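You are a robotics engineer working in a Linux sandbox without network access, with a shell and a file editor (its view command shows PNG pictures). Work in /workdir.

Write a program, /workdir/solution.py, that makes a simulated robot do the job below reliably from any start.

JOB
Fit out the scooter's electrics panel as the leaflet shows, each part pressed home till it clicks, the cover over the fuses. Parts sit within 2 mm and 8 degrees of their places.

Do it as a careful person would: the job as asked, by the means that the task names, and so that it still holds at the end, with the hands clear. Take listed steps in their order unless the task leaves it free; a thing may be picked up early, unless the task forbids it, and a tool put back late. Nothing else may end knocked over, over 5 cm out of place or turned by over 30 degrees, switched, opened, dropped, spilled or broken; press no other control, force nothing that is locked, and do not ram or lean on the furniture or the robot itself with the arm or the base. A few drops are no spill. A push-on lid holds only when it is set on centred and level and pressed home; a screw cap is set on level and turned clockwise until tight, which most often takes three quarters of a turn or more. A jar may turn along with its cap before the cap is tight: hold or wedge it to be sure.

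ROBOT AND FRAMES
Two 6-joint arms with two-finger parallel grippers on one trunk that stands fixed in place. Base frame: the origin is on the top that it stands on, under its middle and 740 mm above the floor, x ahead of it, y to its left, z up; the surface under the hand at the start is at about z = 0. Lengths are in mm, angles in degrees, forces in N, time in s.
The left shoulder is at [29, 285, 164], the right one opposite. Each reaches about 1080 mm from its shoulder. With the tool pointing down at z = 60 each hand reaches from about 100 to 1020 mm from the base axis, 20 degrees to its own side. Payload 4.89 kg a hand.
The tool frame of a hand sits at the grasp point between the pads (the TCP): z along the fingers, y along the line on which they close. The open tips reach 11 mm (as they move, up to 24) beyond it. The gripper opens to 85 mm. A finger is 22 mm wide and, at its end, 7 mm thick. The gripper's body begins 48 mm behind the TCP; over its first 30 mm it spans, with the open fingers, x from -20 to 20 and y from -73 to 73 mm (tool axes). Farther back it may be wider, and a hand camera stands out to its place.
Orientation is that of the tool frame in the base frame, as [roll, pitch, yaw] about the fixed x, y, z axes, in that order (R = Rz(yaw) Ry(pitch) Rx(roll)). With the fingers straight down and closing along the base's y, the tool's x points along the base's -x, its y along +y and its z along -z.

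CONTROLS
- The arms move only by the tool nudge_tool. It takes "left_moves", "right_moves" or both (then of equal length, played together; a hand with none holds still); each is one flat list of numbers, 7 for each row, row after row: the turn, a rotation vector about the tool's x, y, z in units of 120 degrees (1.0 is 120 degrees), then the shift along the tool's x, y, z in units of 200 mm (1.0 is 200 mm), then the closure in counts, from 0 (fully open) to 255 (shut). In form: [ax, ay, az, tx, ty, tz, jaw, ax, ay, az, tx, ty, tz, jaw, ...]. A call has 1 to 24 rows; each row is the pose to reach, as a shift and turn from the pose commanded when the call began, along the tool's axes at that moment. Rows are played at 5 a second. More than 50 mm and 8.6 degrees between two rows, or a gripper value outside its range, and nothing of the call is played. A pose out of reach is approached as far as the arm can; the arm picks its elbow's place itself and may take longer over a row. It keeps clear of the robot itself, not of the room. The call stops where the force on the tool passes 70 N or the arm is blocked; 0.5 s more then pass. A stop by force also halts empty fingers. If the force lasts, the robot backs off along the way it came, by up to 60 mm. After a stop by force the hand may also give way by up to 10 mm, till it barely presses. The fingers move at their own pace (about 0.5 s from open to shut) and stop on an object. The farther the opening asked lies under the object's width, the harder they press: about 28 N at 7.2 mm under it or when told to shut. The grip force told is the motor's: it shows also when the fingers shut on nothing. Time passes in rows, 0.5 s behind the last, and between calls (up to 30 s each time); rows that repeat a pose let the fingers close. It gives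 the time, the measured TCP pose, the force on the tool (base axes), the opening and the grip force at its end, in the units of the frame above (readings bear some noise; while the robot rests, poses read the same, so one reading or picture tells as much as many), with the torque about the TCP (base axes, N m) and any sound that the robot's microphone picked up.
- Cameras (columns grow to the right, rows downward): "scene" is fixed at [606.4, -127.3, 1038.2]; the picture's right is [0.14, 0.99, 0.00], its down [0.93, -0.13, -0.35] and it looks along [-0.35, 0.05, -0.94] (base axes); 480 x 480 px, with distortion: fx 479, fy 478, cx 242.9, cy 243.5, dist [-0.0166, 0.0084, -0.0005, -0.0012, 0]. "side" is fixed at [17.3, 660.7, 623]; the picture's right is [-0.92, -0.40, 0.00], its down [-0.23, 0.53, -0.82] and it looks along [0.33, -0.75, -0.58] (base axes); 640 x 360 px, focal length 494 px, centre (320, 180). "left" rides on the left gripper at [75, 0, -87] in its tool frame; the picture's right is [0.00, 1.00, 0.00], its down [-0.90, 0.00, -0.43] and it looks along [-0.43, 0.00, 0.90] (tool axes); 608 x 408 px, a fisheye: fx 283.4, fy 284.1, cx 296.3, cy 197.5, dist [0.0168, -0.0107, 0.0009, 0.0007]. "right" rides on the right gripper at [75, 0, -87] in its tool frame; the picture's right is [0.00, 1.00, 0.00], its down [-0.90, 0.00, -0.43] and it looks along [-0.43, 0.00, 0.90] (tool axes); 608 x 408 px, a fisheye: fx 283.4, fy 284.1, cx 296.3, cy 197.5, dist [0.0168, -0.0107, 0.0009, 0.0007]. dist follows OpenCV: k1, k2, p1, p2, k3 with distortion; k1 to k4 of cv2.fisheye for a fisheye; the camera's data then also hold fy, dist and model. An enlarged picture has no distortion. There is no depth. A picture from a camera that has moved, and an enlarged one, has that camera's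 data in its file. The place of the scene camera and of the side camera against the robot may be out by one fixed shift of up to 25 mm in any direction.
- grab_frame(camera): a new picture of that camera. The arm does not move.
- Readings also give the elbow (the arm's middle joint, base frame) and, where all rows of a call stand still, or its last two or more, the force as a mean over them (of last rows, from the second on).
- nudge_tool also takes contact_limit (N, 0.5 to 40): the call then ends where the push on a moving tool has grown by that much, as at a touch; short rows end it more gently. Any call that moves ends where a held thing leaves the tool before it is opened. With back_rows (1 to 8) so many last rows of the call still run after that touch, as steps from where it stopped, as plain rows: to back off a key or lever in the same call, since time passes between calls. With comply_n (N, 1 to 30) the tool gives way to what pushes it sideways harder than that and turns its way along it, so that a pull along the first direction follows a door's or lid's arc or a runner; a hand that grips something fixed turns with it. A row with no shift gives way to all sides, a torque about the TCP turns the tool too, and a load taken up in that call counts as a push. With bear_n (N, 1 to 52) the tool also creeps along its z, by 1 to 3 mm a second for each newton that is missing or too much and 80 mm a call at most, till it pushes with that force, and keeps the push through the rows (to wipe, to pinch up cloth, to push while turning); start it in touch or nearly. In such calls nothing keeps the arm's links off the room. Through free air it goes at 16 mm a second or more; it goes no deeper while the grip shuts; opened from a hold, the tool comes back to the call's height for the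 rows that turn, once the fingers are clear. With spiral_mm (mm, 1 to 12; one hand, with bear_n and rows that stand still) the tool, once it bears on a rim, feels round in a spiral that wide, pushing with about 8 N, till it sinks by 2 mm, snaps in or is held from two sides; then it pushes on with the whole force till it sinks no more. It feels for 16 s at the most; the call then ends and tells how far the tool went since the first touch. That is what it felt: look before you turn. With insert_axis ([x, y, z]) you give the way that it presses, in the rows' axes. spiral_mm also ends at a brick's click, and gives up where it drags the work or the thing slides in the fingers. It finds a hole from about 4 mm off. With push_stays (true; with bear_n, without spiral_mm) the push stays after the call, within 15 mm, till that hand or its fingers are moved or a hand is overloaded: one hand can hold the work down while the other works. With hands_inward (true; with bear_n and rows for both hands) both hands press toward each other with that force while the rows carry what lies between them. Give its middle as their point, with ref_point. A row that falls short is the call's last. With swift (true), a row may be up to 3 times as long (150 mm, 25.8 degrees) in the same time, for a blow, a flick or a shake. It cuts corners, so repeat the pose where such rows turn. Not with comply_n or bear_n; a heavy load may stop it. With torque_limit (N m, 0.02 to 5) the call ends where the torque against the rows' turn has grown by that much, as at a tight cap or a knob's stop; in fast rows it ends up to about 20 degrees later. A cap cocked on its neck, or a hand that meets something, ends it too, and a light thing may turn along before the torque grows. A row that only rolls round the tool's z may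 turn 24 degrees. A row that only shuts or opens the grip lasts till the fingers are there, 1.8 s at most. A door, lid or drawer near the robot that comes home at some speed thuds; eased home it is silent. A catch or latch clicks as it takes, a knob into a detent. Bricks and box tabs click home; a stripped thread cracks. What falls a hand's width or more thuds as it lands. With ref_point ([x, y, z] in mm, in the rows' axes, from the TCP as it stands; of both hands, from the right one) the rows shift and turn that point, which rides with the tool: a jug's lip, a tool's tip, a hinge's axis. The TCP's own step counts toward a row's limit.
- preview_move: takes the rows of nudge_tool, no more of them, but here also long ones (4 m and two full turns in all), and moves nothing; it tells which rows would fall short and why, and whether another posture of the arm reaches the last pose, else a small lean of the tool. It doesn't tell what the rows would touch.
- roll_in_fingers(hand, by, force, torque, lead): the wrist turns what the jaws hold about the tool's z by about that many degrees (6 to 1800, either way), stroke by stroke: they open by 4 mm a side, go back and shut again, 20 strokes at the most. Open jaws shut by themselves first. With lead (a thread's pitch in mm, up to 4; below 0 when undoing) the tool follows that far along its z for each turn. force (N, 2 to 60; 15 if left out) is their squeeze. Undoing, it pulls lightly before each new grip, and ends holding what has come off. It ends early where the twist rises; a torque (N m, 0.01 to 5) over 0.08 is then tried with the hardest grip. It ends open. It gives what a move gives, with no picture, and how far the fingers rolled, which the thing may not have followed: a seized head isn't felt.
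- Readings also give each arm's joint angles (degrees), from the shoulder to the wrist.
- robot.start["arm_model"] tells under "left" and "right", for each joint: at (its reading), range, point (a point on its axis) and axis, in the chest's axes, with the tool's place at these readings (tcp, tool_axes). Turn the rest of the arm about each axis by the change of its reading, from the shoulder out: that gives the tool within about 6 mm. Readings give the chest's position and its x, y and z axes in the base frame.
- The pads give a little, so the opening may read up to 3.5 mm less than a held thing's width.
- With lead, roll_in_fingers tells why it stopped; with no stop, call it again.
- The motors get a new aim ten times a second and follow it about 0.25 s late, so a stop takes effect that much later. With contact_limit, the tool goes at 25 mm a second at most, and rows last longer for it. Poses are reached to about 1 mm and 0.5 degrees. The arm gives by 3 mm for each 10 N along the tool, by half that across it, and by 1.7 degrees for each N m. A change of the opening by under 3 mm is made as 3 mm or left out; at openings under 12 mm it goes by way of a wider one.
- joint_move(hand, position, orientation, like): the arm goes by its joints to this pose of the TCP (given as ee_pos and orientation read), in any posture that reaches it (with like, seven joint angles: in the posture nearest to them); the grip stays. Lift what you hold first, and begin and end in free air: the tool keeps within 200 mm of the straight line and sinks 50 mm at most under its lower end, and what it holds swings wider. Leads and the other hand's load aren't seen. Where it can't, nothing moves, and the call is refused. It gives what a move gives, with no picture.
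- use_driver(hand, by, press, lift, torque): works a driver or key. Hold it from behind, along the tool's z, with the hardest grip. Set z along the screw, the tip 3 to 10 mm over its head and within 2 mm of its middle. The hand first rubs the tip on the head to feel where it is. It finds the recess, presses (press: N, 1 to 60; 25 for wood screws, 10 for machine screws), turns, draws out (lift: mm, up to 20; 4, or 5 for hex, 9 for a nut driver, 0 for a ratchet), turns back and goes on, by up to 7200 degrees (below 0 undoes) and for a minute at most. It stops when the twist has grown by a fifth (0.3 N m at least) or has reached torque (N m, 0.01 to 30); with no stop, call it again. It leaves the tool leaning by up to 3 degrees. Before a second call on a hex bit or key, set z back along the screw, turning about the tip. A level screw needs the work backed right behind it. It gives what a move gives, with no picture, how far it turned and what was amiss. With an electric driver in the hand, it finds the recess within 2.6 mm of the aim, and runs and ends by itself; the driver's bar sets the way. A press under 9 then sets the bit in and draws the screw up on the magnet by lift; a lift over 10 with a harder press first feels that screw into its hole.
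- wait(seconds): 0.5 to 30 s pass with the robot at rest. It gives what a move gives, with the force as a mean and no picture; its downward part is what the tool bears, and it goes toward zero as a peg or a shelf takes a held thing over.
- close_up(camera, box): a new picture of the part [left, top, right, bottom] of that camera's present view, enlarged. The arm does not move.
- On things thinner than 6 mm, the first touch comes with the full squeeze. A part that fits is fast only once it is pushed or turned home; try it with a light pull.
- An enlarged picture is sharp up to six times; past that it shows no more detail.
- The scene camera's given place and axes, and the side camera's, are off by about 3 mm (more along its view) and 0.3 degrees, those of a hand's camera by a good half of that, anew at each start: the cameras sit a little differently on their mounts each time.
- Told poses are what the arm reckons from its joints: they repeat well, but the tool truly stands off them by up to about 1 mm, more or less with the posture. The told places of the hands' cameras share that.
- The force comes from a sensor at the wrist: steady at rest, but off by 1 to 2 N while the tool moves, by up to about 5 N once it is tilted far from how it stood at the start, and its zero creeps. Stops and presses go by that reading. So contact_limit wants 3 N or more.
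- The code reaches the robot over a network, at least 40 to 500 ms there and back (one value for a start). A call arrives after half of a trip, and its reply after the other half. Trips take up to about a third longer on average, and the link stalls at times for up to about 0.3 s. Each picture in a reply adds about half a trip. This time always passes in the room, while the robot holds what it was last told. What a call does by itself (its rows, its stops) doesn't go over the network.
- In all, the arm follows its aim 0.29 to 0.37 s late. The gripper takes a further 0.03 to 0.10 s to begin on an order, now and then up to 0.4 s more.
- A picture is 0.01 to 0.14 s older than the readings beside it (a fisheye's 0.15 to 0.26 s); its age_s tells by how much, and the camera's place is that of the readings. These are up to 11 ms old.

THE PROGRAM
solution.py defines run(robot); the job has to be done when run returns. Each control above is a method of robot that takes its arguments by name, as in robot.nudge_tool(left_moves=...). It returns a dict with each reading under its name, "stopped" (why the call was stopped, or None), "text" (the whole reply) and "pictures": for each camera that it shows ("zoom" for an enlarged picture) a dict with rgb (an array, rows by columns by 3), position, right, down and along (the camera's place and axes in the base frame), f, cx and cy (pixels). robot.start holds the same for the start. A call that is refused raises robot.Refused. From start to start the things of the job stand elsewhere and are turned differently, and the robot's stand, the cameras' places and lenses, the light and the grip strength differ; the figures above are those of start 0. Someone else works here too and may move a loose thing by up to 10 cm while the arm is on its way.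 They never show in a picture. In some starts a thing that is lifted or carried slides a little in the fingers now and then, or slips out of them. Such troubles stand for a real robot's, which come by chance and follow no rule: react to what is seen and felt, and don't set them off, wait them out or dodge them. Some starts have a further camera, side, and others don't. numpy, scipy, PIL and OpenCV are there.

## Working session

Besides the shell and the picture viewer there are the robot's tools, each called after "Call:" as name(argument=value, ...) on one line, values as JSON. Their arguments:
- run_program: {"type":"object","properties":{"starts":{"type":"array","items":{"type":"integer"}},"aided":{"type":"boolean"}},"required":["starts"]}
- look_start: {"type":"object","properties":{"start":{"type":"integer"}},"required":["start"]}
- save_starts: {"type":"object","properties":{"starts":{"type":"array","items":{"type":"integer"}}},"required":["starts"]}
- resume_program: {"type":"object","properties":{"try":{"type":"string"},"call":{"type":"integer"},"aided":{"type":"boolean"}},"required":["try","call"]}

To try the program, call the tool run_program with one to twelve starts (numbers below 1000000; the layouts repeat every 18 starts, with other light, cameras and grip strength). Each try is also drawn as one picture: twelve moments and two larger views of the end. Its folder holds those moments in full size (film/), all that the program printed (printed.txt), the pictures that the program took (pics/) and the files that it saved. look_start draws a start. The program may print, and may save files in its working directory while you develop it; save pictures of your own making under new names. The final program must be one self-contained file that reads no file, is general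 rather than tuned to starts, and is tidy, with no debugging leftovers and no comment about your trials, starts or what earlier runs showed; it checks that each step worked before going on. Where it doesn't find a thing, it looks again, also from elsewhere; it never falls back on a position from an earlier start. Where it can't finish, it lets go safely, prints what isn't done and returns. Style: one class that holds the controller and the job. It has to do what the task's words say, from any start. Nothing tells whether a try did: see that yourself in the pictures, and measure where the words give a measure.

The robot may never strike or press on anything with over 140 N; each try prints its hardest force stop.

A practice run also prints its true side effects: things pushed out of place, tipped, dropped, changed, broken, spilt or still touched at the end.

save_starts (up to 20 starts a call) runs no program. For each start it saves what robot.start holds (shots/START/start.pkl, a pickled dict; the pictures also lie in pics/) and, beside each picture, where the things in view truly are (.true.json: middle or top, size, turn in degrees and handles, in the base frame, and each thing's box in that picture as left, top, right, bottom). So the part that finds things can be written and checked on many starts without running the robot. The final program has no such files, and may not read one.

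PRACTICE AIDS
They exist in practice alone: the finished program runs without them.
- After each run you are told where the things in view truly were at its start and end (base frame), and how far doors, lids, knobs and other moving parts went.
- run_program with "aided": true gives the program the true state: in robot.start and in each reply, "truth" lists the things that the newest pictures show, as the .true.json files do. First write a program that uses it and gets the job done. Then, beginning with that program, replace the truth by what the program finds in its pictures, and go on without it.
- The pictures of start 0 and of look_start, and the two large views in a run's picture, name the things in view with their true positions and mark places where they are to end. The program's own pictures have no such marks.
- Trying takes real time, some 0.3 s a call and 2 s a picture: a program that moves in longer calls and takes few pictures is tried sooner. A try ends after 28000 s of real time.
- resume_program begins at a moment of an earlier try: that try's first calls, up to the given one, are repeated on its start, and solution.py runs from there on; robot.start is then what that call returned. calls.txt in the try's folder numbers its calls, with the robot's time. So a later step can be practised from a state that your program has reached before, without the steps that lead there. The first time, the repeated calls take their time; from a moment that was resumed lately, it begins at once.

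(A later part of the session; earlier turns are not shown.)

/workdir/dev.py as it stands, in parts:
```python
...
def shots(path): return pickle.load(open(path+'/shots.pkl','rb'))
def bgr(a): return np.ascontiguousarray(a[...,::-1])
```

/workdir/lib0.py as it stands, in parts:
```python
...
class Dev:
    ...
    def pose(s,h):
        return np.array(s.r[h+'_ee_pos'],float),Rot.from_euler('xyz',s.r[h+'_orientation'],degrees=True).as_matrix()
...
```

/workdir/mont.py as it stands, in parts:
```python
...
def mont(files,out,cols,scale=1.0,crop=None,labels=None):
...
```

```bash
cd /workdir && ls && cat src/a_geometry.py
```

```text
ba.py
cams2.pkl
dev.py
e1.py
e2.py
e3.py
lib0.py
m0.py
mont.py
pg.py
pics
runs
shots
solution.py
src
start0
t1.py
v
"""Fits out the scooter's electrics panel. Lengths are in mm, angles in degrees, poses are 4x4 matrices."""
import itertools
from types import SimpleNamespace as Record

import cv2
import numpy as np
from scipy.spatial.transform import Rotation

# ---------------------------------------------------------------- poses


def shift(x=0.0, y=0.0, z=0.0):
    pose = np.eye(4)
    pose[:3, 3] = x, y, z
    return pose


def turn(axis, degrees):
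    i, j = {"x": (1, 2), "y": (2, 0), "z": (0, 1)}[axis]
    c, s = np.cos(np.radians(degrees)), np.sin(np.radians(degrees))
    pose = np.eye(4)
    pose[i, i], pose[i, j], pose[j, i], pose[j, j] = c, -s, s, c
    return pose


def pose_of(rotation, position=(0, 0, 0)):
    pose = np.eye(4)
    pose[:3, :3], pose[:3, 3] = np.asarray(rotation)[:3, :3], position
    return pose


def inverse(pose):
    return pose_of(pose[:3, :3].T, -pose[:3, :3].T @ pose[:3, 3])


def apply(pose, points):
    return np.asarray(points, float) @ pose[:3, :3].T + pose[:3, 3]


def rotation_vector(pose):
    return Rotation.from_matrix(pose[:3, :3]).as_rotvec(degrees=True)


def spin(vector):
    return pose_of(Rotation.from_rotvec(vector, degrees=True).as_matrix())


def about(point, motion):
    """The turn `motion`, made round `point`."""
    return shift(*point) @ motion @ shift(*-np.asarray(point, float))


def apart(a, b):
    """Distance and angle between two poses."""
    cosine = (np.trace(a[:3, :3].T @ b[:3, :3]) - 1) / 2
    return np.linalg.norm(a[:3, 3] - b[:3, 3]), np.degrees(np.arccos(np.clip(cosine, -1, 1)))


def between(a, b, share):
    pose = a @ spin(rotation_vector(inverse(a) @ b) * share)
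    pose[:3, 3] = a[:3, 3] + share * (b[:3, 3] - a[:3, 3])
    return pose


def unit(vectors):
    vectors = np.asarray(vectors, float)
    return vectors / (np.linalg.norm(vectors, axis=-1, keepdims=True) + 1e-12)


def bearing(vector):
    return np.degrees(np.arctan2(vector[1], vector[0]))


def wrapped(degrees, period=360.0):
    return (degrees + period / 2) % period - period / 2


# ---------------------------------------------------------------- the things


def box(size, bottom=0.0, x=0.0, y=0.0, radius=0.0, colour=None):
    """An upright box with rounded edges, in the frame of the thing that it belongs to."""
    half = np.array(size, float) / 2
    return Record(centre=np.array([x, y, bottom + half[2]]), half=half, radius=radius, colour=colour, round=False)


def can(diameter, height, bottom, colour):
    solid = box((diameter, diameter, height), bottom, radius=1.0, colour=colour)
    solid.round = True
    return solid


def plugged(body, plug, seat, ways):
    return Record(solids=[body, box((*plug, 8.0), radius=0.8, colour="plug")], seat=seat, ways=ways, kind="unit",
                  socket=plug)


def fuse(colour, y):
    blades = [box((5.2, 0.8, 7.0), x=x, colour="blade") for x in (-4.6, 4.6)]
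    return Record(solids=[box((19.0, 5.0, 13.0), 7.0, radius=0.7, colour=colour)] + blades, seat=(-35.0, y), ways=2,
                  kind="fuse", socket=(19.0, 5.0))


# The parts in the leaflet's order. A part's frame lies under its middle and has the panel's axes once it is fitted;
# `seat` is its place on the panel and `ways` tells in how many turns it fits there.
PARTS = {
    "starter relay": plugged(box((28, 28, 28), 8, radius=1.6, colour="black"), (20, 20), (45, 95), 4),
    "lamp relay": plugged(box((28, 28, 28), 8, radius=1.6, colour="purple"), (20, 20), (45, 40), 4),
    "flasher relay": plugged(can(30, 32, 8, "metal"), (18, 18), (45, -15), 4),
    "ignition unit": plugged(box((40, 56, 22), 8, radius=1.6, colour="teal"), (24, 40), (45, -85), 2),
    "voltage regulator": plugged(box((46, 44, 23), 8, radius=0.5, colour="grey"), (28, 28), (-30, -92), 2),
    "diode pack": plugged(box((16, 22, 20), 8, radius=1.6, colour="white"), (10, 16), (-35, -35), 2),
    "orange fuse": fuse("orange", 95.0),
    "red fuse": fuse("red", 71.0),
    "blue fuse": fuse("blue", 47.0),
    "yellow fuse": fuse("yellow", 23.0),
    "green fuse": fuse("green", -1.0),
    "fuse cover": Record(solids=[box((33, 115, 24), radius=0.8, colour="black")], seat=(-35.0, 47.0), ways=2,
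                         kind="cover", socket=None),
}
PANEL_TOP = 24.0
SOCKET_DEPTH = 8.0
SOCKETS = [box((part.socket[0] + 6.8, part.socket[1] + 6.8, SOCKET_DEPTH), PANEL_TOP, *part.seat)
           for part in PARTS.values() if part.socket]
PANEL_BODY = [box((146, 254, PANEL_TOP), radius=2.0), box((118, 300, 10)), box((80, 40, 24), x=35, y=145)]
SLOTS = (-64.0, -32.0, 0.0, 32.0, 64.0)
BLOCK = [box((44, 160, 3), radius=0.5)] + [box((30, 16, 8), 3, y=y) for y in SLOTS]
SHEET_LEAN = 29.2


def placed(pose, solids):
    """Obstacles (pose of the middle, half size, radius) for solids of a thing at `pose`."""
    return [(pose @ shift(*solid.centre), solid.half, 0.0) for solid in solids]


def leaflet_obstacles(pose):
    """`pose` lies in the middle of the sheet's lower edge, with x pointing away from its reader."""
    return [(pose @ turn("y", SHEET_LEAN) @ shift(4, 0, 152), np.array([4.0, 212, 152]), 0.0),
            (pose @ shift(140, 0, 90), np.array([40.0, 212, 90]), 0.0)]


POST = [(shift(0, 0, 10), np.array([0.0, 0, 20]), 50.0), (shift(-15, 0, 87), np.array([90.0, 27, 11]), 0.0),
        (shift(0, 0, 90) @ turn("y", -13) @ shift(0, 0, 400), np.array([0.0, 0, 400]), 22.0)]


def distances(points, obstacles):
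    """Signed distance from each point to the nearest of the obstacles."""
    poses = np.array([obstacle[0] for obstacle in obstacles])
    local = np.abs((points[None] - poses[:, None, :3, 3]) @ poses[:, :3, :3])
    over = local - np.array([obstacle[1] for obstacle in obstacles])[:, None]
    gaps = np.linalg.norm(np.maximum(over, 0), axis=2) + np.minimum(over.max(axis=2), 0)
    return (gaps - np.array([obstacle[2] for obstacle in obstacles])[:, None]).min(axis=0)


def lattice(solid, spacing):
    """Points on the surface of a solid's box."""
    axes = [np.linspace(-half, half, int(np.ceil(2 * half / spacing)) + 1) for half in solid.half]
    points = np.array(list(itertools.product(*axes)))
    return points[(np.abs(points) > solid.half - 1e-6).any(axis=1)] + solid.centre


# ---------------------------------------------------------------- the arms

SIDE = {"left": 1, "right": -1}
DOWN = pose_of(np.diag([-1.0, 1.0, -1.0]))
CAMERA = np.array([75.0, 0.0, -87.0])
UPPER_ARM, FOREARM, WRIST_ASIDE, WRIST_AHEAD, HAND = 425.0, 392.0, 134.0, 100.0, 242.0
PAD_WIDTH, PAD_LENGTH, OPEN = 22.0, 37.5, 85.0


def tip_reach(opening):
    """How far the finger tips lie beyond the TCP."""
    return np.sqrt(57.5 ** 2 - (opening / 2 - 5.65) ** 2) - 33.0


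def finger_solids(opening):
    """Boxes round the pads, their holders and the links, in the tool frame."""
    tip, solids = tip_reach(opening), []
    for side in (-1, 1):
        inner = side * opening / 2
        solids += [box((PAD_WIDTH, 6.6, PAD_LENGTH), tip - PAD_LENGTH, y=inner + side * 3.3),
                   box((15, 7, 36), tip - 42.5, y=inner + side * 10),
                   box((30, 34, 22), tip - 61, y=inner + side * 17)]
    return solids


def hand_spheres(opening):
    """Points and radii that cover the hand, in the tool frame."""
    fingers = np.vstack([lattice(solid, 5.6 if i % 3 < 2 else 12) for i, solid in enumerate(finger_solids(opening))])
    reach = 46 + opening / 8
    balls = [(0, y, z, 20) for y in np.linspace(-reach, reach, 7) for z in (-62, -80)]
    balls += [(0, 0, z, 39) for z in np.arange(-112, -245, -22)]
    balls += [(81, y, -99, 20) for y in (-5, 5)] + [(52, 0, -116, 12)]
    balls += [(-43, y, z, 16) for y in (-6, 6) for z in (-91, -108)]
    balls = np.array(balls, float)
    return np.vstack([fingers, balls[:, :3]]), np.concatenate([np.zeros(len(fingers)), balls[:, 3]])


def arm_frames(arm, joints):
    """The frames of shoulder, elbow, wrist and tool for six joint angles."""
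    side = arm.side
    shoulder = shift(*arm.shoulder) @ turn("z", -side * joints[0]) @ turn("y", joints[1])
    elbow = shoulder @ shift(z=UPPER_ARM) @ turn("y", joints[2])
    wrist = elbow @ shift(z=FOREARM) @ turn("y", -joints[3])
    tool = (wrist @ shift(WRIST_AHEAD, -side * WRIST_ASIDE) @ turn("x", side * (joints[4] - 90))
            @ turn("z", side * joints[5]) @ DOWN @ shift(z=HAND))
    return shoulder, elbow, wrist, tool


def arm_joints(arm, tool, spare=5.0):
    """The elbow-up joint angles that reach a tool pose, or None."""
    centre = apply(tool, [0, 0, -HAND]) - arm.shoulder
    radius = np.hypot(*centre[:2])
    if radius < WRIST_ASIDE + 40:
        return None
    heading = bearing(centre) + arm.side * np.degrees(np.arcsin(WRIST_ASIDE / radius))
    rest = turn("z", -heading) @ tool @ DOWN
    pitch = np.degrees(np.arctan2(rest[0, 2], rest[2, 2]))
    roll = -np.degrees(np.arcsin(np.clip(rest[1, 2], -1, 1)))
    twist = np.degrees(np.arctan2(rest[1, 0], rest[1, 1]))
    ahead = np.sqrt(radius ** 2 - WRIST_ASIDE ** 2) - WRIST_AHEAD * np.cos(np.radians(pitch))
    up = centre[2] + WRIST_AHEAD * np.sin(np.radians(pitch))
    cosine = (ahead ** 2 + up ** 2 - UPPER_ARM ** 2 - FOREARM ** 2) / (2 * UPPER_ARM * FOREARM)
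    if abs(cosine) > 0.93:
        return None
    bend = np.arccos(cosine)
    lean = np.degrees(np.arctan2(ahead, up) - np.arctan2(FOREARM * np.sin(bend), UPPER_ARM + FOREARM * cosine))
    joints = np.array([-arm.side * heading, lean, np.degrees(bend), lean + np.degrees(bend) - pitch,
                       90 + arm.side * roll, arm.side * twist])
    if (joints < arm.limits[:, 0] + spare).any() or (joints > arm.limits[:, 1] - spare).any():
        return None
    return joints


def arm_spheres(arm, joints):
    """Points and radii that cover the forearm and the wrist."""
    _, elbow, wrist, tool = arm_frames(arm, joints)
    aside = -arm.side
    forearm = apply(elbow, [(0, aside * 7, z) for z in np.linspace(0, FOREARM, 9)])
    housings = apply(wrist, [(0, aside * y, 0) for y in (-20, 30, 80, 134)]
                     + [(x, aside * WRIST_ASIDE, 0) for x in (-25, 50, 100)])
    points = np.vstack([forearm, housings, apply(tool, [0, 0, -HAND - 25])])
    return points, np.array([62.0] + [45.0] * (len(points) - 1))


def trunk_obstacles(arm, joints):
    """The base, shoulder and upper arm."""
    shoulder = arm_frames(arm, joints)[0]
    return [(shift(*arm.shoulder) @ shift(z=-70), np.array([0.0, 0, 95]), 70.0),
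            (shoulder @ shift(y=-arm.side * 75), np.array([0.0, 85, 0]), 62.0),
            (shoulder @ shift(0, -arm.side * 138, UPPER_ARM / 2), np.array([0.0, 0, UPPER_ARM / 2]), 56.0)]


def arm_of(start, hand):
    model = start["arm_model"][hand]
    return Record(side=SIDE[hand], shoulder=np.add(model["point"][0], start["chest position"]),
                  limits=np.delete(np.array(model["range"], float), 2, axis=0))
```

```bash
cd /workdir && cat src/b_camera.py && cat m0.py && cat dev.py && cat e3.py && cat mont.py
```

```text
# ---------------------------------------------------------------- pictures

MOUNT = pose_of(np.array([[0, 1, 0], [-0.90257, 0, -0.43054], [-0.43054, 0, 0.90257]]).T, CAMERA)


def view_of(picture):
    """A picture with its camera's pose (x right, y down, z ahead) and lens."""
    axes = np.array([picture["right"], picture["down"], picture["along"]], float).T
    return Record(rgb=picture["rgb"], pose=pose_of(Rotation.from_matrix(axes).as_matrix(), picture["position"]),
                  focal=np.array([picture["f"], picture.get("fy", picture["f"])]),
                  centre=np.array([picture["cx"], picture["cy"]]),
                  fisheye=picture["dist"] if picture.get("model") == "fisheye" else None)


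def project(view, points):
    """Where points show in a view, in pixel indices."""
    local = (np.asarray(points, float) - view.pose[:3, 3]) @ view.pose[:3, :3]
    if view.fisheye is None:
        plane = local[..., :2] / np.maximum(local[..., 2:], 1e-6)
    else:
        aside = np.linalg.norm(local[..., :2], axis=-1, keepdims=True) + 1e-9
        angle = np.arctan2(aside, local[..., 2:])
        bent = angle * (1 + sum(k * np.minimum(angle, 1.3) ** (2 * i + 2) for i, k in enumerate(view.fisheye)))
        plane = local[..., :2] / aside * bent
    return plane * view.focal + view.centre - 0.5


def sample(image, pixels):
    """Interpolated values of an image at an array of pixel positions."""
    flat = np.asarray(pixels, np.float32).reshape(-1, 2)
    padded = np.zeros((-(-len(flat) // 512) * 512 or 512, 2), np.float32)
    padded[:len(flat)] = flat
    values = cv2.remap(image, padded.reshape(-1, 512, 2), None, cv2.INTER_LINEAR, borderMode=cv2.BORDER_REPLICATE)
    return values.reshape(len(padded), -1)[:len(flat)].reshape(np.shape(pixels)[:-1] + image.shape[2:])


def in_picture(view, pixels, border=3):
    height, width = view.rgb.shape[:2]
    return ((pixels >= border) & (pixels < [width - border, height - border])).all(axis=-1)

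import pickle, time
class Base:
    def __init__(self, robot):
        self.robot = robot
        self.now = dict(robot.start)
        self.arms = {hand: arm_of(robot.start, hand) for hand in SIDE}
        self.lens = {hand: view_of(robot.start["pictures"][hand]) for hand in SIDE}
        self.jaw = {hand: OPEN for hand in SIDE}
        self.truth = {t['name']: t for t in robot.start.get('truth', [])}
        self.shots=[]
    def call(self, control, **arguments):
        reply = getattr(self.robot, control)(**arguments)
        self.now.update(reply)
        for t in reply.get('truth') or []: self.truth[t['name']] = t
        return reply
    def tool(self, hand):
        return pose_of(Rotation.from_euler("xyz", self.now[hand + "_orientation"], degrees=True).as_matrix(), self.now[hand + "_ee_pos"])
    def rows(self, hand, poses):
        back = inverse(self.tool(hand)); counts = float(np.clip((85.7 - self.jaw[hand]) / 0.3387, 0, 255)) if self.jaw[hand]<OPEN else 0
        return [float(v) for pose in poses for step in [back @ pose] for v in (*rotation_vector(step) / 120, *step[:3, 3] / 200, counts)]
    def play(self, hand, poses, **options):
        return self.call("nudge_tool", **{hand + "_moves": self.rows(hand, poses)}, **options)
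    def path(self, hand, stops):
        arm=self.arms[hand]; js=[arm_joints(arm,s,-3) for s in stops]; out=[]
        for a,b in zip(js,js[1:]):
            n=1
            while True:
                ps=[arm_frames(arm,a+(b-a)*k/n)[3] for k in range(n+1)]
                w=max(max(d/45,t/7.5) for d,t in (apart(p,q) for p,q in zip(ps,ps[1:])))
                if w<=1: break
                n=max(n+1,int(n*w))
            out+=ps[1:]
        return out
    def follow(self,hand,poses):
        poses=list(poses)+[poses[-1]]
        while poses:
            here=self.tool(hand); n=0
            while n<min(24,len(poses)) and apart(here,poses[n])[1]<150: n+=1
            r=self.play(hand,poses[:n]); poses=poses[n:]
            if r['stopped']: print(r['text']); return r
        return r
    def go(self,hand,*stops): return self.follow(hand,self.path(hand,[self.tool(hand),*stops]))
    def show(s,h,tag=''):
        r=s.now
        print(tag,'t',r['t'],r[h+'_ee_pos'],r[h+'_orientation'],'F',r[h+'_wrist_force'],'T',r[h+'_torque'],'open',r[h+'_opening'],r[h+'_grip_force'],'stop',r['stopped'],flush=True)
    def frame(self,hand,tag=''):
        v=view_of(self.call('grab_frame',camera=hand)['pictures'][hand]); return self.keep(v,hand,tag)
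    def keep(self,v,hand,tag):
        v.hand=hand; v.opening=self.now[hand+'_opening']; v.tag=tag; v.tool=self.tool(hand); v.truth=dict(self.truth); self.shots.append(v); return v
    def zoom(self,hand,point,radius,tag=''):
        L=self.lens[hand]; L.pose=self.tool(hand)@MOUNT
        u=project(L,point); k=max(51,L.focal[0]*radius/np.linalg.norm(point-L.pose[:3,3]))
        b=[max(0,u[0]-k),max(0,u[1]-k),min(608,u[0]+k),min(408,u[1]+k)]
        v=view_of(self.call('close_up',camera=hand,box=[float(x) for x in b])['pictures']['zoom']); return self.keep(v,hand,tag)
import pickle,glob,time,sys,json
for f in sorted(glob.glob('/workdir/src/[a-e]_*.py')): exec(compile(open(f).read(),f,'exec'))
from mont import mont
np.set_printoptions(precision=2,suppress=True,linewidth=170)
def shots(path): return pickle.load(open(path+'/shots.pkl','rb'))
def bgr(a): return np.ascontiguousarray(a[...,::-1])
def run(robot):
    d=Base(robot); t0=time.time()
    for h,s in SIDE.items():
        T=d.tool(h); T[2,3]=345; d.go(h,T)
        d.go(h,shift(400,s*430,345)@DOWN)
    blk=None
    for h,s in SIDE.items():
        for y in (400,130):
            R=turn('z',-s*90)@turn('y',10)@DOWN
            T=shift(360,s*y,420)@R@shift(*-CAMERA)
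            d.go(h,T); d.show(h)
            d.frame(h,'survey')
            for n,t in d.truth.items():
                c=np.array(t['centre'])
                if n!='leaflet' and abs(c[1]-s*y)<=(135 if y==130 else 400) and (y==130 or s*c[1]>265):
                    d.zoom(h,c,max(t['size'])*.7,n)
            if y==130: d.zoom(h,np.array([330,s*60,24.]),170,'panel')
        d.zoom(h,apply(d.tool(h),[0,0,0]),62,'fingers')
        d.go(h,shift(400,s*430,345)@DOWN)
    pickle.dump(d.shots,open('shots.pkl','wb'))
    print(time.time()-t0)
import sys,cv2,numpy as np
def mont(files,out,cols,scale=1.0,crop=None,labels=None):
    ims=[]
    for i,f in enumerate(files):
        im=cv2.imread(f) if isinstance(f,str) else f
        if im is None: continue
        if crop: im=im[crop[1]:crop[3],crop[0]:crop[2]]
        im=cv2.resize(im,None,fx=scale,fy=scale,interpolation=cv2.INTER_CUBIC if scale>1 else cv2.INTER_AREA)
        if labels: cv2.putText(im,str(labels[i]),(3,14),0,0.5,(0,255,255),1)
        ims.append(im)
    h=max(i.shape[0] for i in ims);w=max(i.shape[1] for i in ims)
    rows=(len(ims)+cols-1)//cols
    M=np.zeros((rows*h,cols*w,3),np.uint8)
    for k,im in enumerate(ims):
        M[k//cols*h:k//cols*h+im.shape[0],k%cols*w:k%cols*w+im.shape[1]]=im
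    cv2.imwrite(out,M)
if __name__=='__main__':
    mont(sys.argv[4:],sys.argv[1],int(sys.argv[2]),float(sys.argv[3]),labels=[f.split('/')[-1][:-4] for f in sys.argv[4:]])
```

View /workdir/start0/pics/000_scene.png

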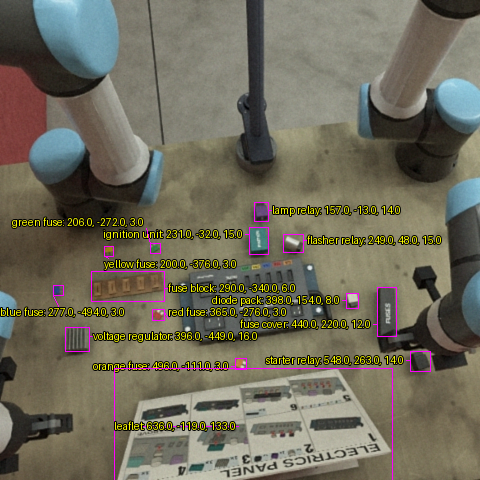

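```bash
cd /workdir && cat > t2.py <<'E'
from dev import *
S=shots('runs/006_start0')
for v in S: print(v.tag,v.hand,v.rgb.shape,v.focal,v.pose[:3,3])
for n,t in S[-1].truth.items(): print(n,{k:t[k] for k in t if k!='name'})
mont([bgr(v.rgb) for v in S if v.tag=='survey'],'v/a.png',2)
mont([bgr(v.rgb) for v in S if v.tag!='survey'],'v/b.png',5,0.5)
E
python t2.py
```

```text
survey left (408, 608, 3) [283.4 284.1] [359.  401.1 420.9]
survey left (408, 608, 3) [283.4 284.1] [360.4 130.6 420.9]
starter relay left (608, 608, 3) [1010.7 1010.7] [360.4 130.7 420.9]
flasher relay left (608, 608, 3) [1515.5 1515.5] [360.4 130.7 421. ]
diode pack left (608, 608, 3) [1446.7 1446.7] [360.4 130.7 420.9]
fuse cover left (608, 608, 3) [1128.3 1128.3] [360.4 130.7 420.9]
panel left (608, 608, 3) [610.2 610.2] [360.4 130.7 420.9]
fingers left (608, 608, 3) [401.4 401.4] [360.4 130.7 420.9]
survey right (408, 608, 3) [283.4 284.1] [ 359.1 -400.3  420.6]
voltage regulator right (608, 608, 3) [1373.9 1373.9] [ 359.1 -400.3  420.6]
red fuse right (608, 608, 3) [1652.1 1652.1] [ 359.2 -400.3  420.6]
blue fuse right (608, 608, 3) [1179. 1179.] [ 359.2 -400.3  420.6]
yellow fuse right (608, 608, 3) [1338.2 1338.2] [ 359.1 -400.3  420.6]
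green fuse right (608, 608, 3) [1456.1 1456.1] [ 359.1 -400.3  420.6]
fuse block right (608, 608, 3) [1035.7 1035.7] [ 359.1 -400.3  420.6]
survey right (408, 608, 3) [283.4 284.1] [ 359.6 -130.   418.8]
lamp relay right (608, 608, 3) [1331.5 1331.5] [ 359.6 -130.1  418.8]
ignition unit right (608, 608, 3) [1498.6 1498.6] [ 359.6 -130.1  418.8]
orange fuse right (608, 608, 3) [1389.6 1389.6] [ 359.6 -130.1  418.8]
panel right (608, 608, 3) [608.5 608.5] [ 359.6 -130.1  418.8]
fingers right (608, 608, 3) [401.4 401.4] [ 359.6 -130.1  418.8]
starter relay {'centre': [548.0, 263.0, 14.0], 'size': [28.0, 28.0, 36.0], 'yaw': -173.0, 'tilt': 90, 'foot_top_z': [0.0, 28.0]}
lamp relay {'centre': [157.0, -13.0, 14.0], 'size': [28.0, 28.0, 36.0], 'yaw': 180.0, 'tilt': 90, 'foot_top_z': [0.0, 28.0]}
flasher relay {'centre': [249.0, 48.0, 15.0], 'size': [30.0, 30.0, 40.0], 'yaw': 55.0, 'tilt': 90, 'foot_top_z': [0.0, 30.0]}
ignition unit {'centre': [231.0, -32.0, 15.0], 'size': [56.0, 40.0, 30.0], 'yaw': 177.0, 'tilt': 0, 'foot_top_z': [0.0, 31.0]}
voltage regulator {'centre': [396.0, -449.0, 16.0], 'size': [44.0, 46.0, 31.0], 'yaw': -93.0, 'tilt': 0, 'foot_top_z': [0.0, 31.0]}
diode pack {'centre': [398.0, 154.0, 8.0], 'size': [22.0, 16.0, 29.0], 'yaw': -88.0, 'tilt': 90, 'foot_top_z': [0.0, 16.0]}
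orange fuse {'centre': [496.0, -111.0, 3.0], 'size': [5.0, 19.0, 20.0], 'yaw': 55.0, 'tilt': 90, 'foot_top_z': [0.0, 5.0]}
red fuse {'centre': [365.0, -276.0, 3.0], 'size': [5.0, 19.0, 20.0], 'yaw': 134.0, 'tilt': 90, 'foot_top_z': [0.0, 5.0]}
blue fuse {'centre': [277.0, -494.0, 3.0], 'size': [5.0, 19.0, 20.0], 'yaw': 93.0, 'tilt': 90, 'foot_top_z': [0.0, 5.0]}
yellow fuse {'centre': [200.0, -376.0, 3.0], 'size': [5.0, 19.0, 20.0], 'yaw': 4.0, 'tilt': 90, 'foot_top_z': [0.0, 5.0]}
green fuse {'centre': [206.0, -272.0, 3.0], 'size': [5.0, 19.0, 20.0], 'yaw': -154.0, 'tilt': 90, 'foot_top_z': [0.0, 5.0]}
fuse cover {'centre': [440.0, 220.0, 12.0], 'size': [115.0, 33.0, 24.0], 'yaw': 167.0, 'tilt': 0, 'foot_top_z': [0.0, 24.0]}
leaflet {'centre': [636.0, -119.0, 133.0], 'size': [420.0, 193.0, 265.0], 'yaw': -89.0, 'tilt': 0, 'foot_top_z': [0.0, 265.0]}
fuse block {'centre': [290.0, -340.0, 6.0], 'size': [160.0, 44.0, 11.0], 'yaw': -90.0, 'tilt': 0, 'foot_top_z': [0.0, 11.0]}
```

View /workdir/v/a.png

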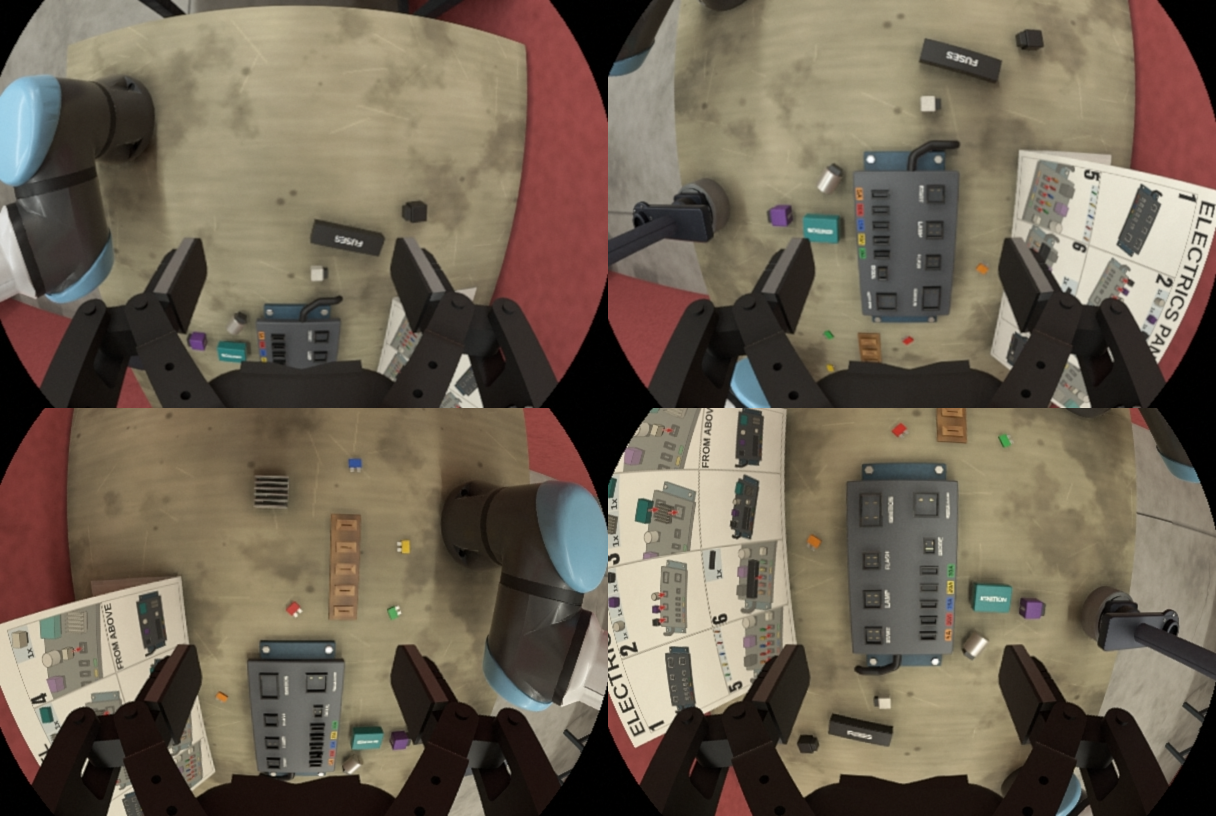

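View /workdir/v/b.png

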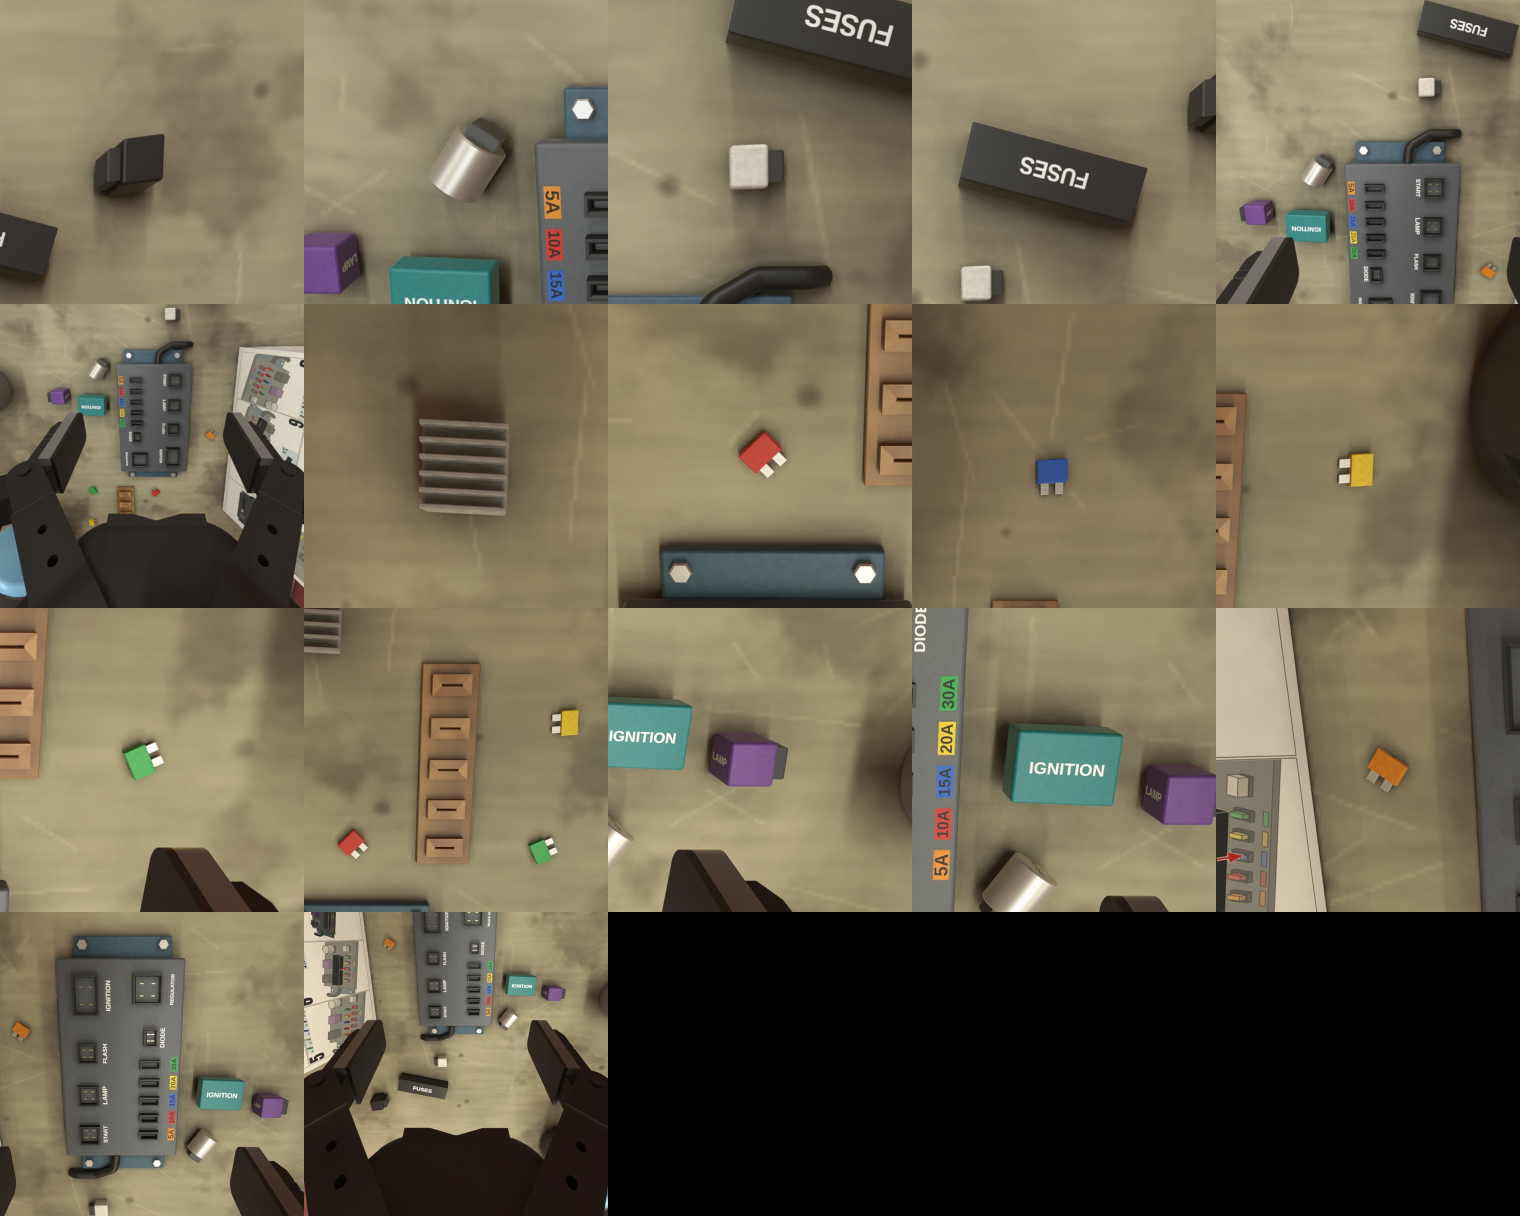

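```bash
cd /workdir && cat > t2.py <<'E'
from dev import *
S=shots('runs/007_start2')
for n,t in S[-1].truth.items(): print(n,t['centre'],t['size'],t['yaw'],t['tilt'])
mont([bgr(v.rgb) for v in S if v.tag=='survey'],'v/a.png',2)
E
python t2.py; cat runs/007_start2/calls.txt | head -8; ls runs/007_start2
```

```text
starter relay [504.0, 233.0, 14.0] [28.0, 28.0, 36.0] -5.0 90
lamp relay [438.0, 449.0, 14.0] [28.0, 28.0, 36.0] 92.0 90
flasher relay [222.0, 332.0, 15.0] [30.0, 30.0, 40.0] -135.0 90
ignition unit [500.0, 79.0, 15.0] [56.0, 40.0, 30.0] 159.0 0
voltage regulator [416.0, -105.0, 16.0] [44.0, 46.0, 31.0] -87.0 0
diode pack [443.0, 345.0, 8.0] [22.0, 16.0, 29.0] 102.0 90
orange fuse [474.0, -230.0, 3.0] [5.0, 19.0, 20.0] -42.0 90
red fuse [418.0, -215.0, 3.0] [5.0, 19.0, 20.0] 92.0 90
blue fuse [134.0, -99.0, 3.0] [5.0, 19.0, 20.0] 116.0 90
yellow fuse [204.0, -13.0, 3.0] [5.0, 19.0, 20.0] -4.0 90
green fuse [518.0, 14.0, 3.0] [5.0, 19.0, 20.0] -112.0 90
fuse cover [543.0, 377.0, 12.0] [115.0, 33.0, 24.0] 178.0 0
leaflet [663.0, 110.0, 133.0] [420.0, 193.0, 265.0] -94.0 0
fuse block [290.0, -140.0, 6.0] [160.0, 44.0, 11.0] -90.0 0
1 1.6 s nudge_tool
2 4.0 s nudge_tool
3 5.5 s nudge_tool
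4 8.2 s nudge_tool
5 11.9 s nudge_tool
6 12.1 s grab_frame
7 12.4 s close_up
8 12.7 s close_up
calls.txt
film
film.png
pics
printed.txt
shots.pkl
solution.py
```

View /workdir/v/a.png

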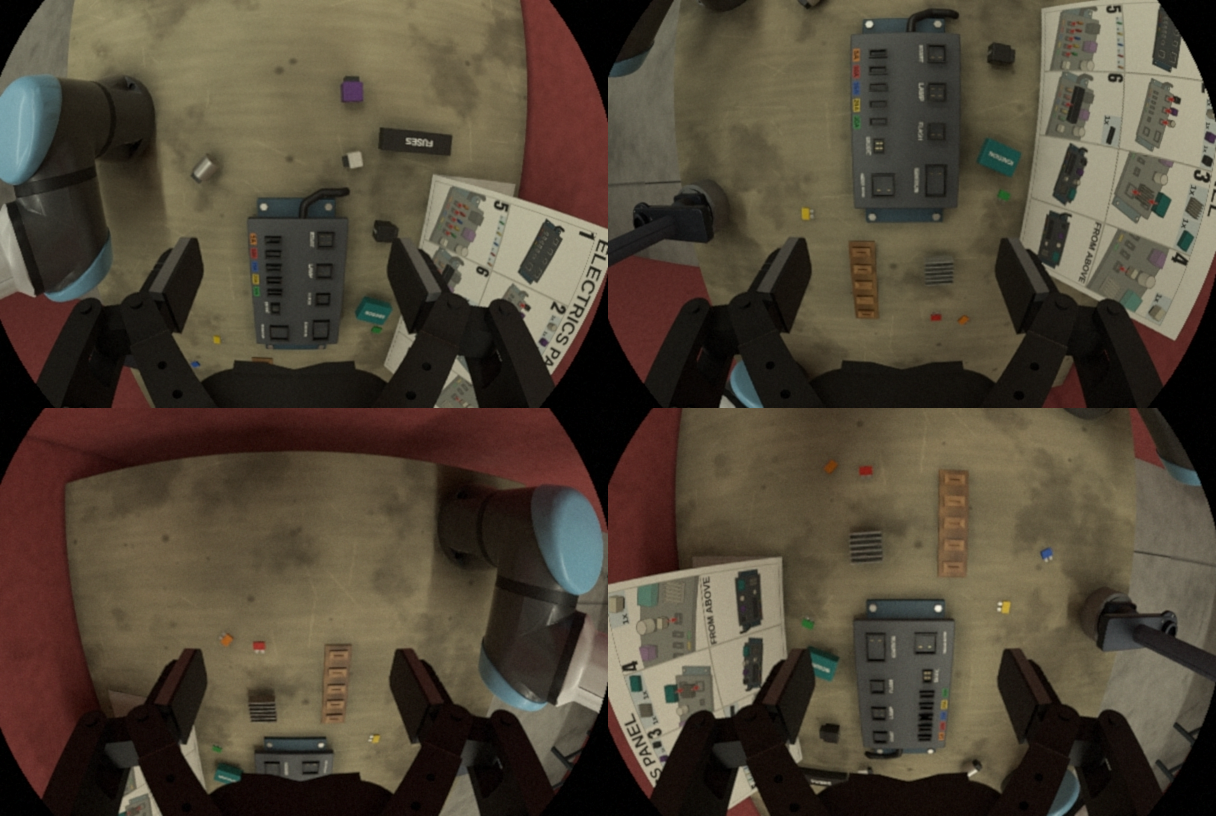

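```bash
cd /workdir && ls runs/005_start2/pics | head -80 | tr '\n' ' '; python mont.py v/a.png 3 0.85 runs/005_start2/pics/00[5-9]_zoom.png runs/005_start2/pics/01[0-3]_zoom.png
```

```text
000_left.json 000_left.png 000_right.json 000_right.png 000_scene.json 000_scene.png 000_side.json 000_side.png 005_zoom.json 005_zoom.png 006_zoom.json 006_zoom.png 008_zoom.json 008_zoom.png 009_zoom.json 009_zoom.png 012_zoom.json 012_zoom.png 013_zoom.json 013_zoom.png 015_zoom.json 015_zoom.png 016_zoom.json 016_zoom.png 019_zoom.json 019_zoom.png 020_zoom.json 020_zoom.png 022_zoom.json 022_zoom.png 023_zoom.json 023_zoom.png 027_zoom.json 027_zoom.png 029_zoom.json 029_zoom.png 032_zoom.json 032_zoom.png 034_zoom.json 034_zoom.png 037_zoom.json 037_zoom.png 039_zoom.json 039_zoom.png 042_zoom.json 042_zoom.png 044_zoom.json 044_zoom.png 047_zoom.json 047_zoom.png 049_zoom.json 049_zoom.png 052_zoom.json 052_zoom.png 057_right.json 057_right.png 058_zoom.json 058_zoom.png 061_zoom.json 061_zoom.png 062_left.json 062_left.png 064_zoom.json 064_zoom.png 067_zoom.json 067_zoom.png 069_zoom.json 069_zoom.png 071_zoom.json 071_zoom.png 073_zoom.json 073_zoom.png 076_zoom.json 076_zoom.png 078_zoom.json 078_zoom.png 
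```

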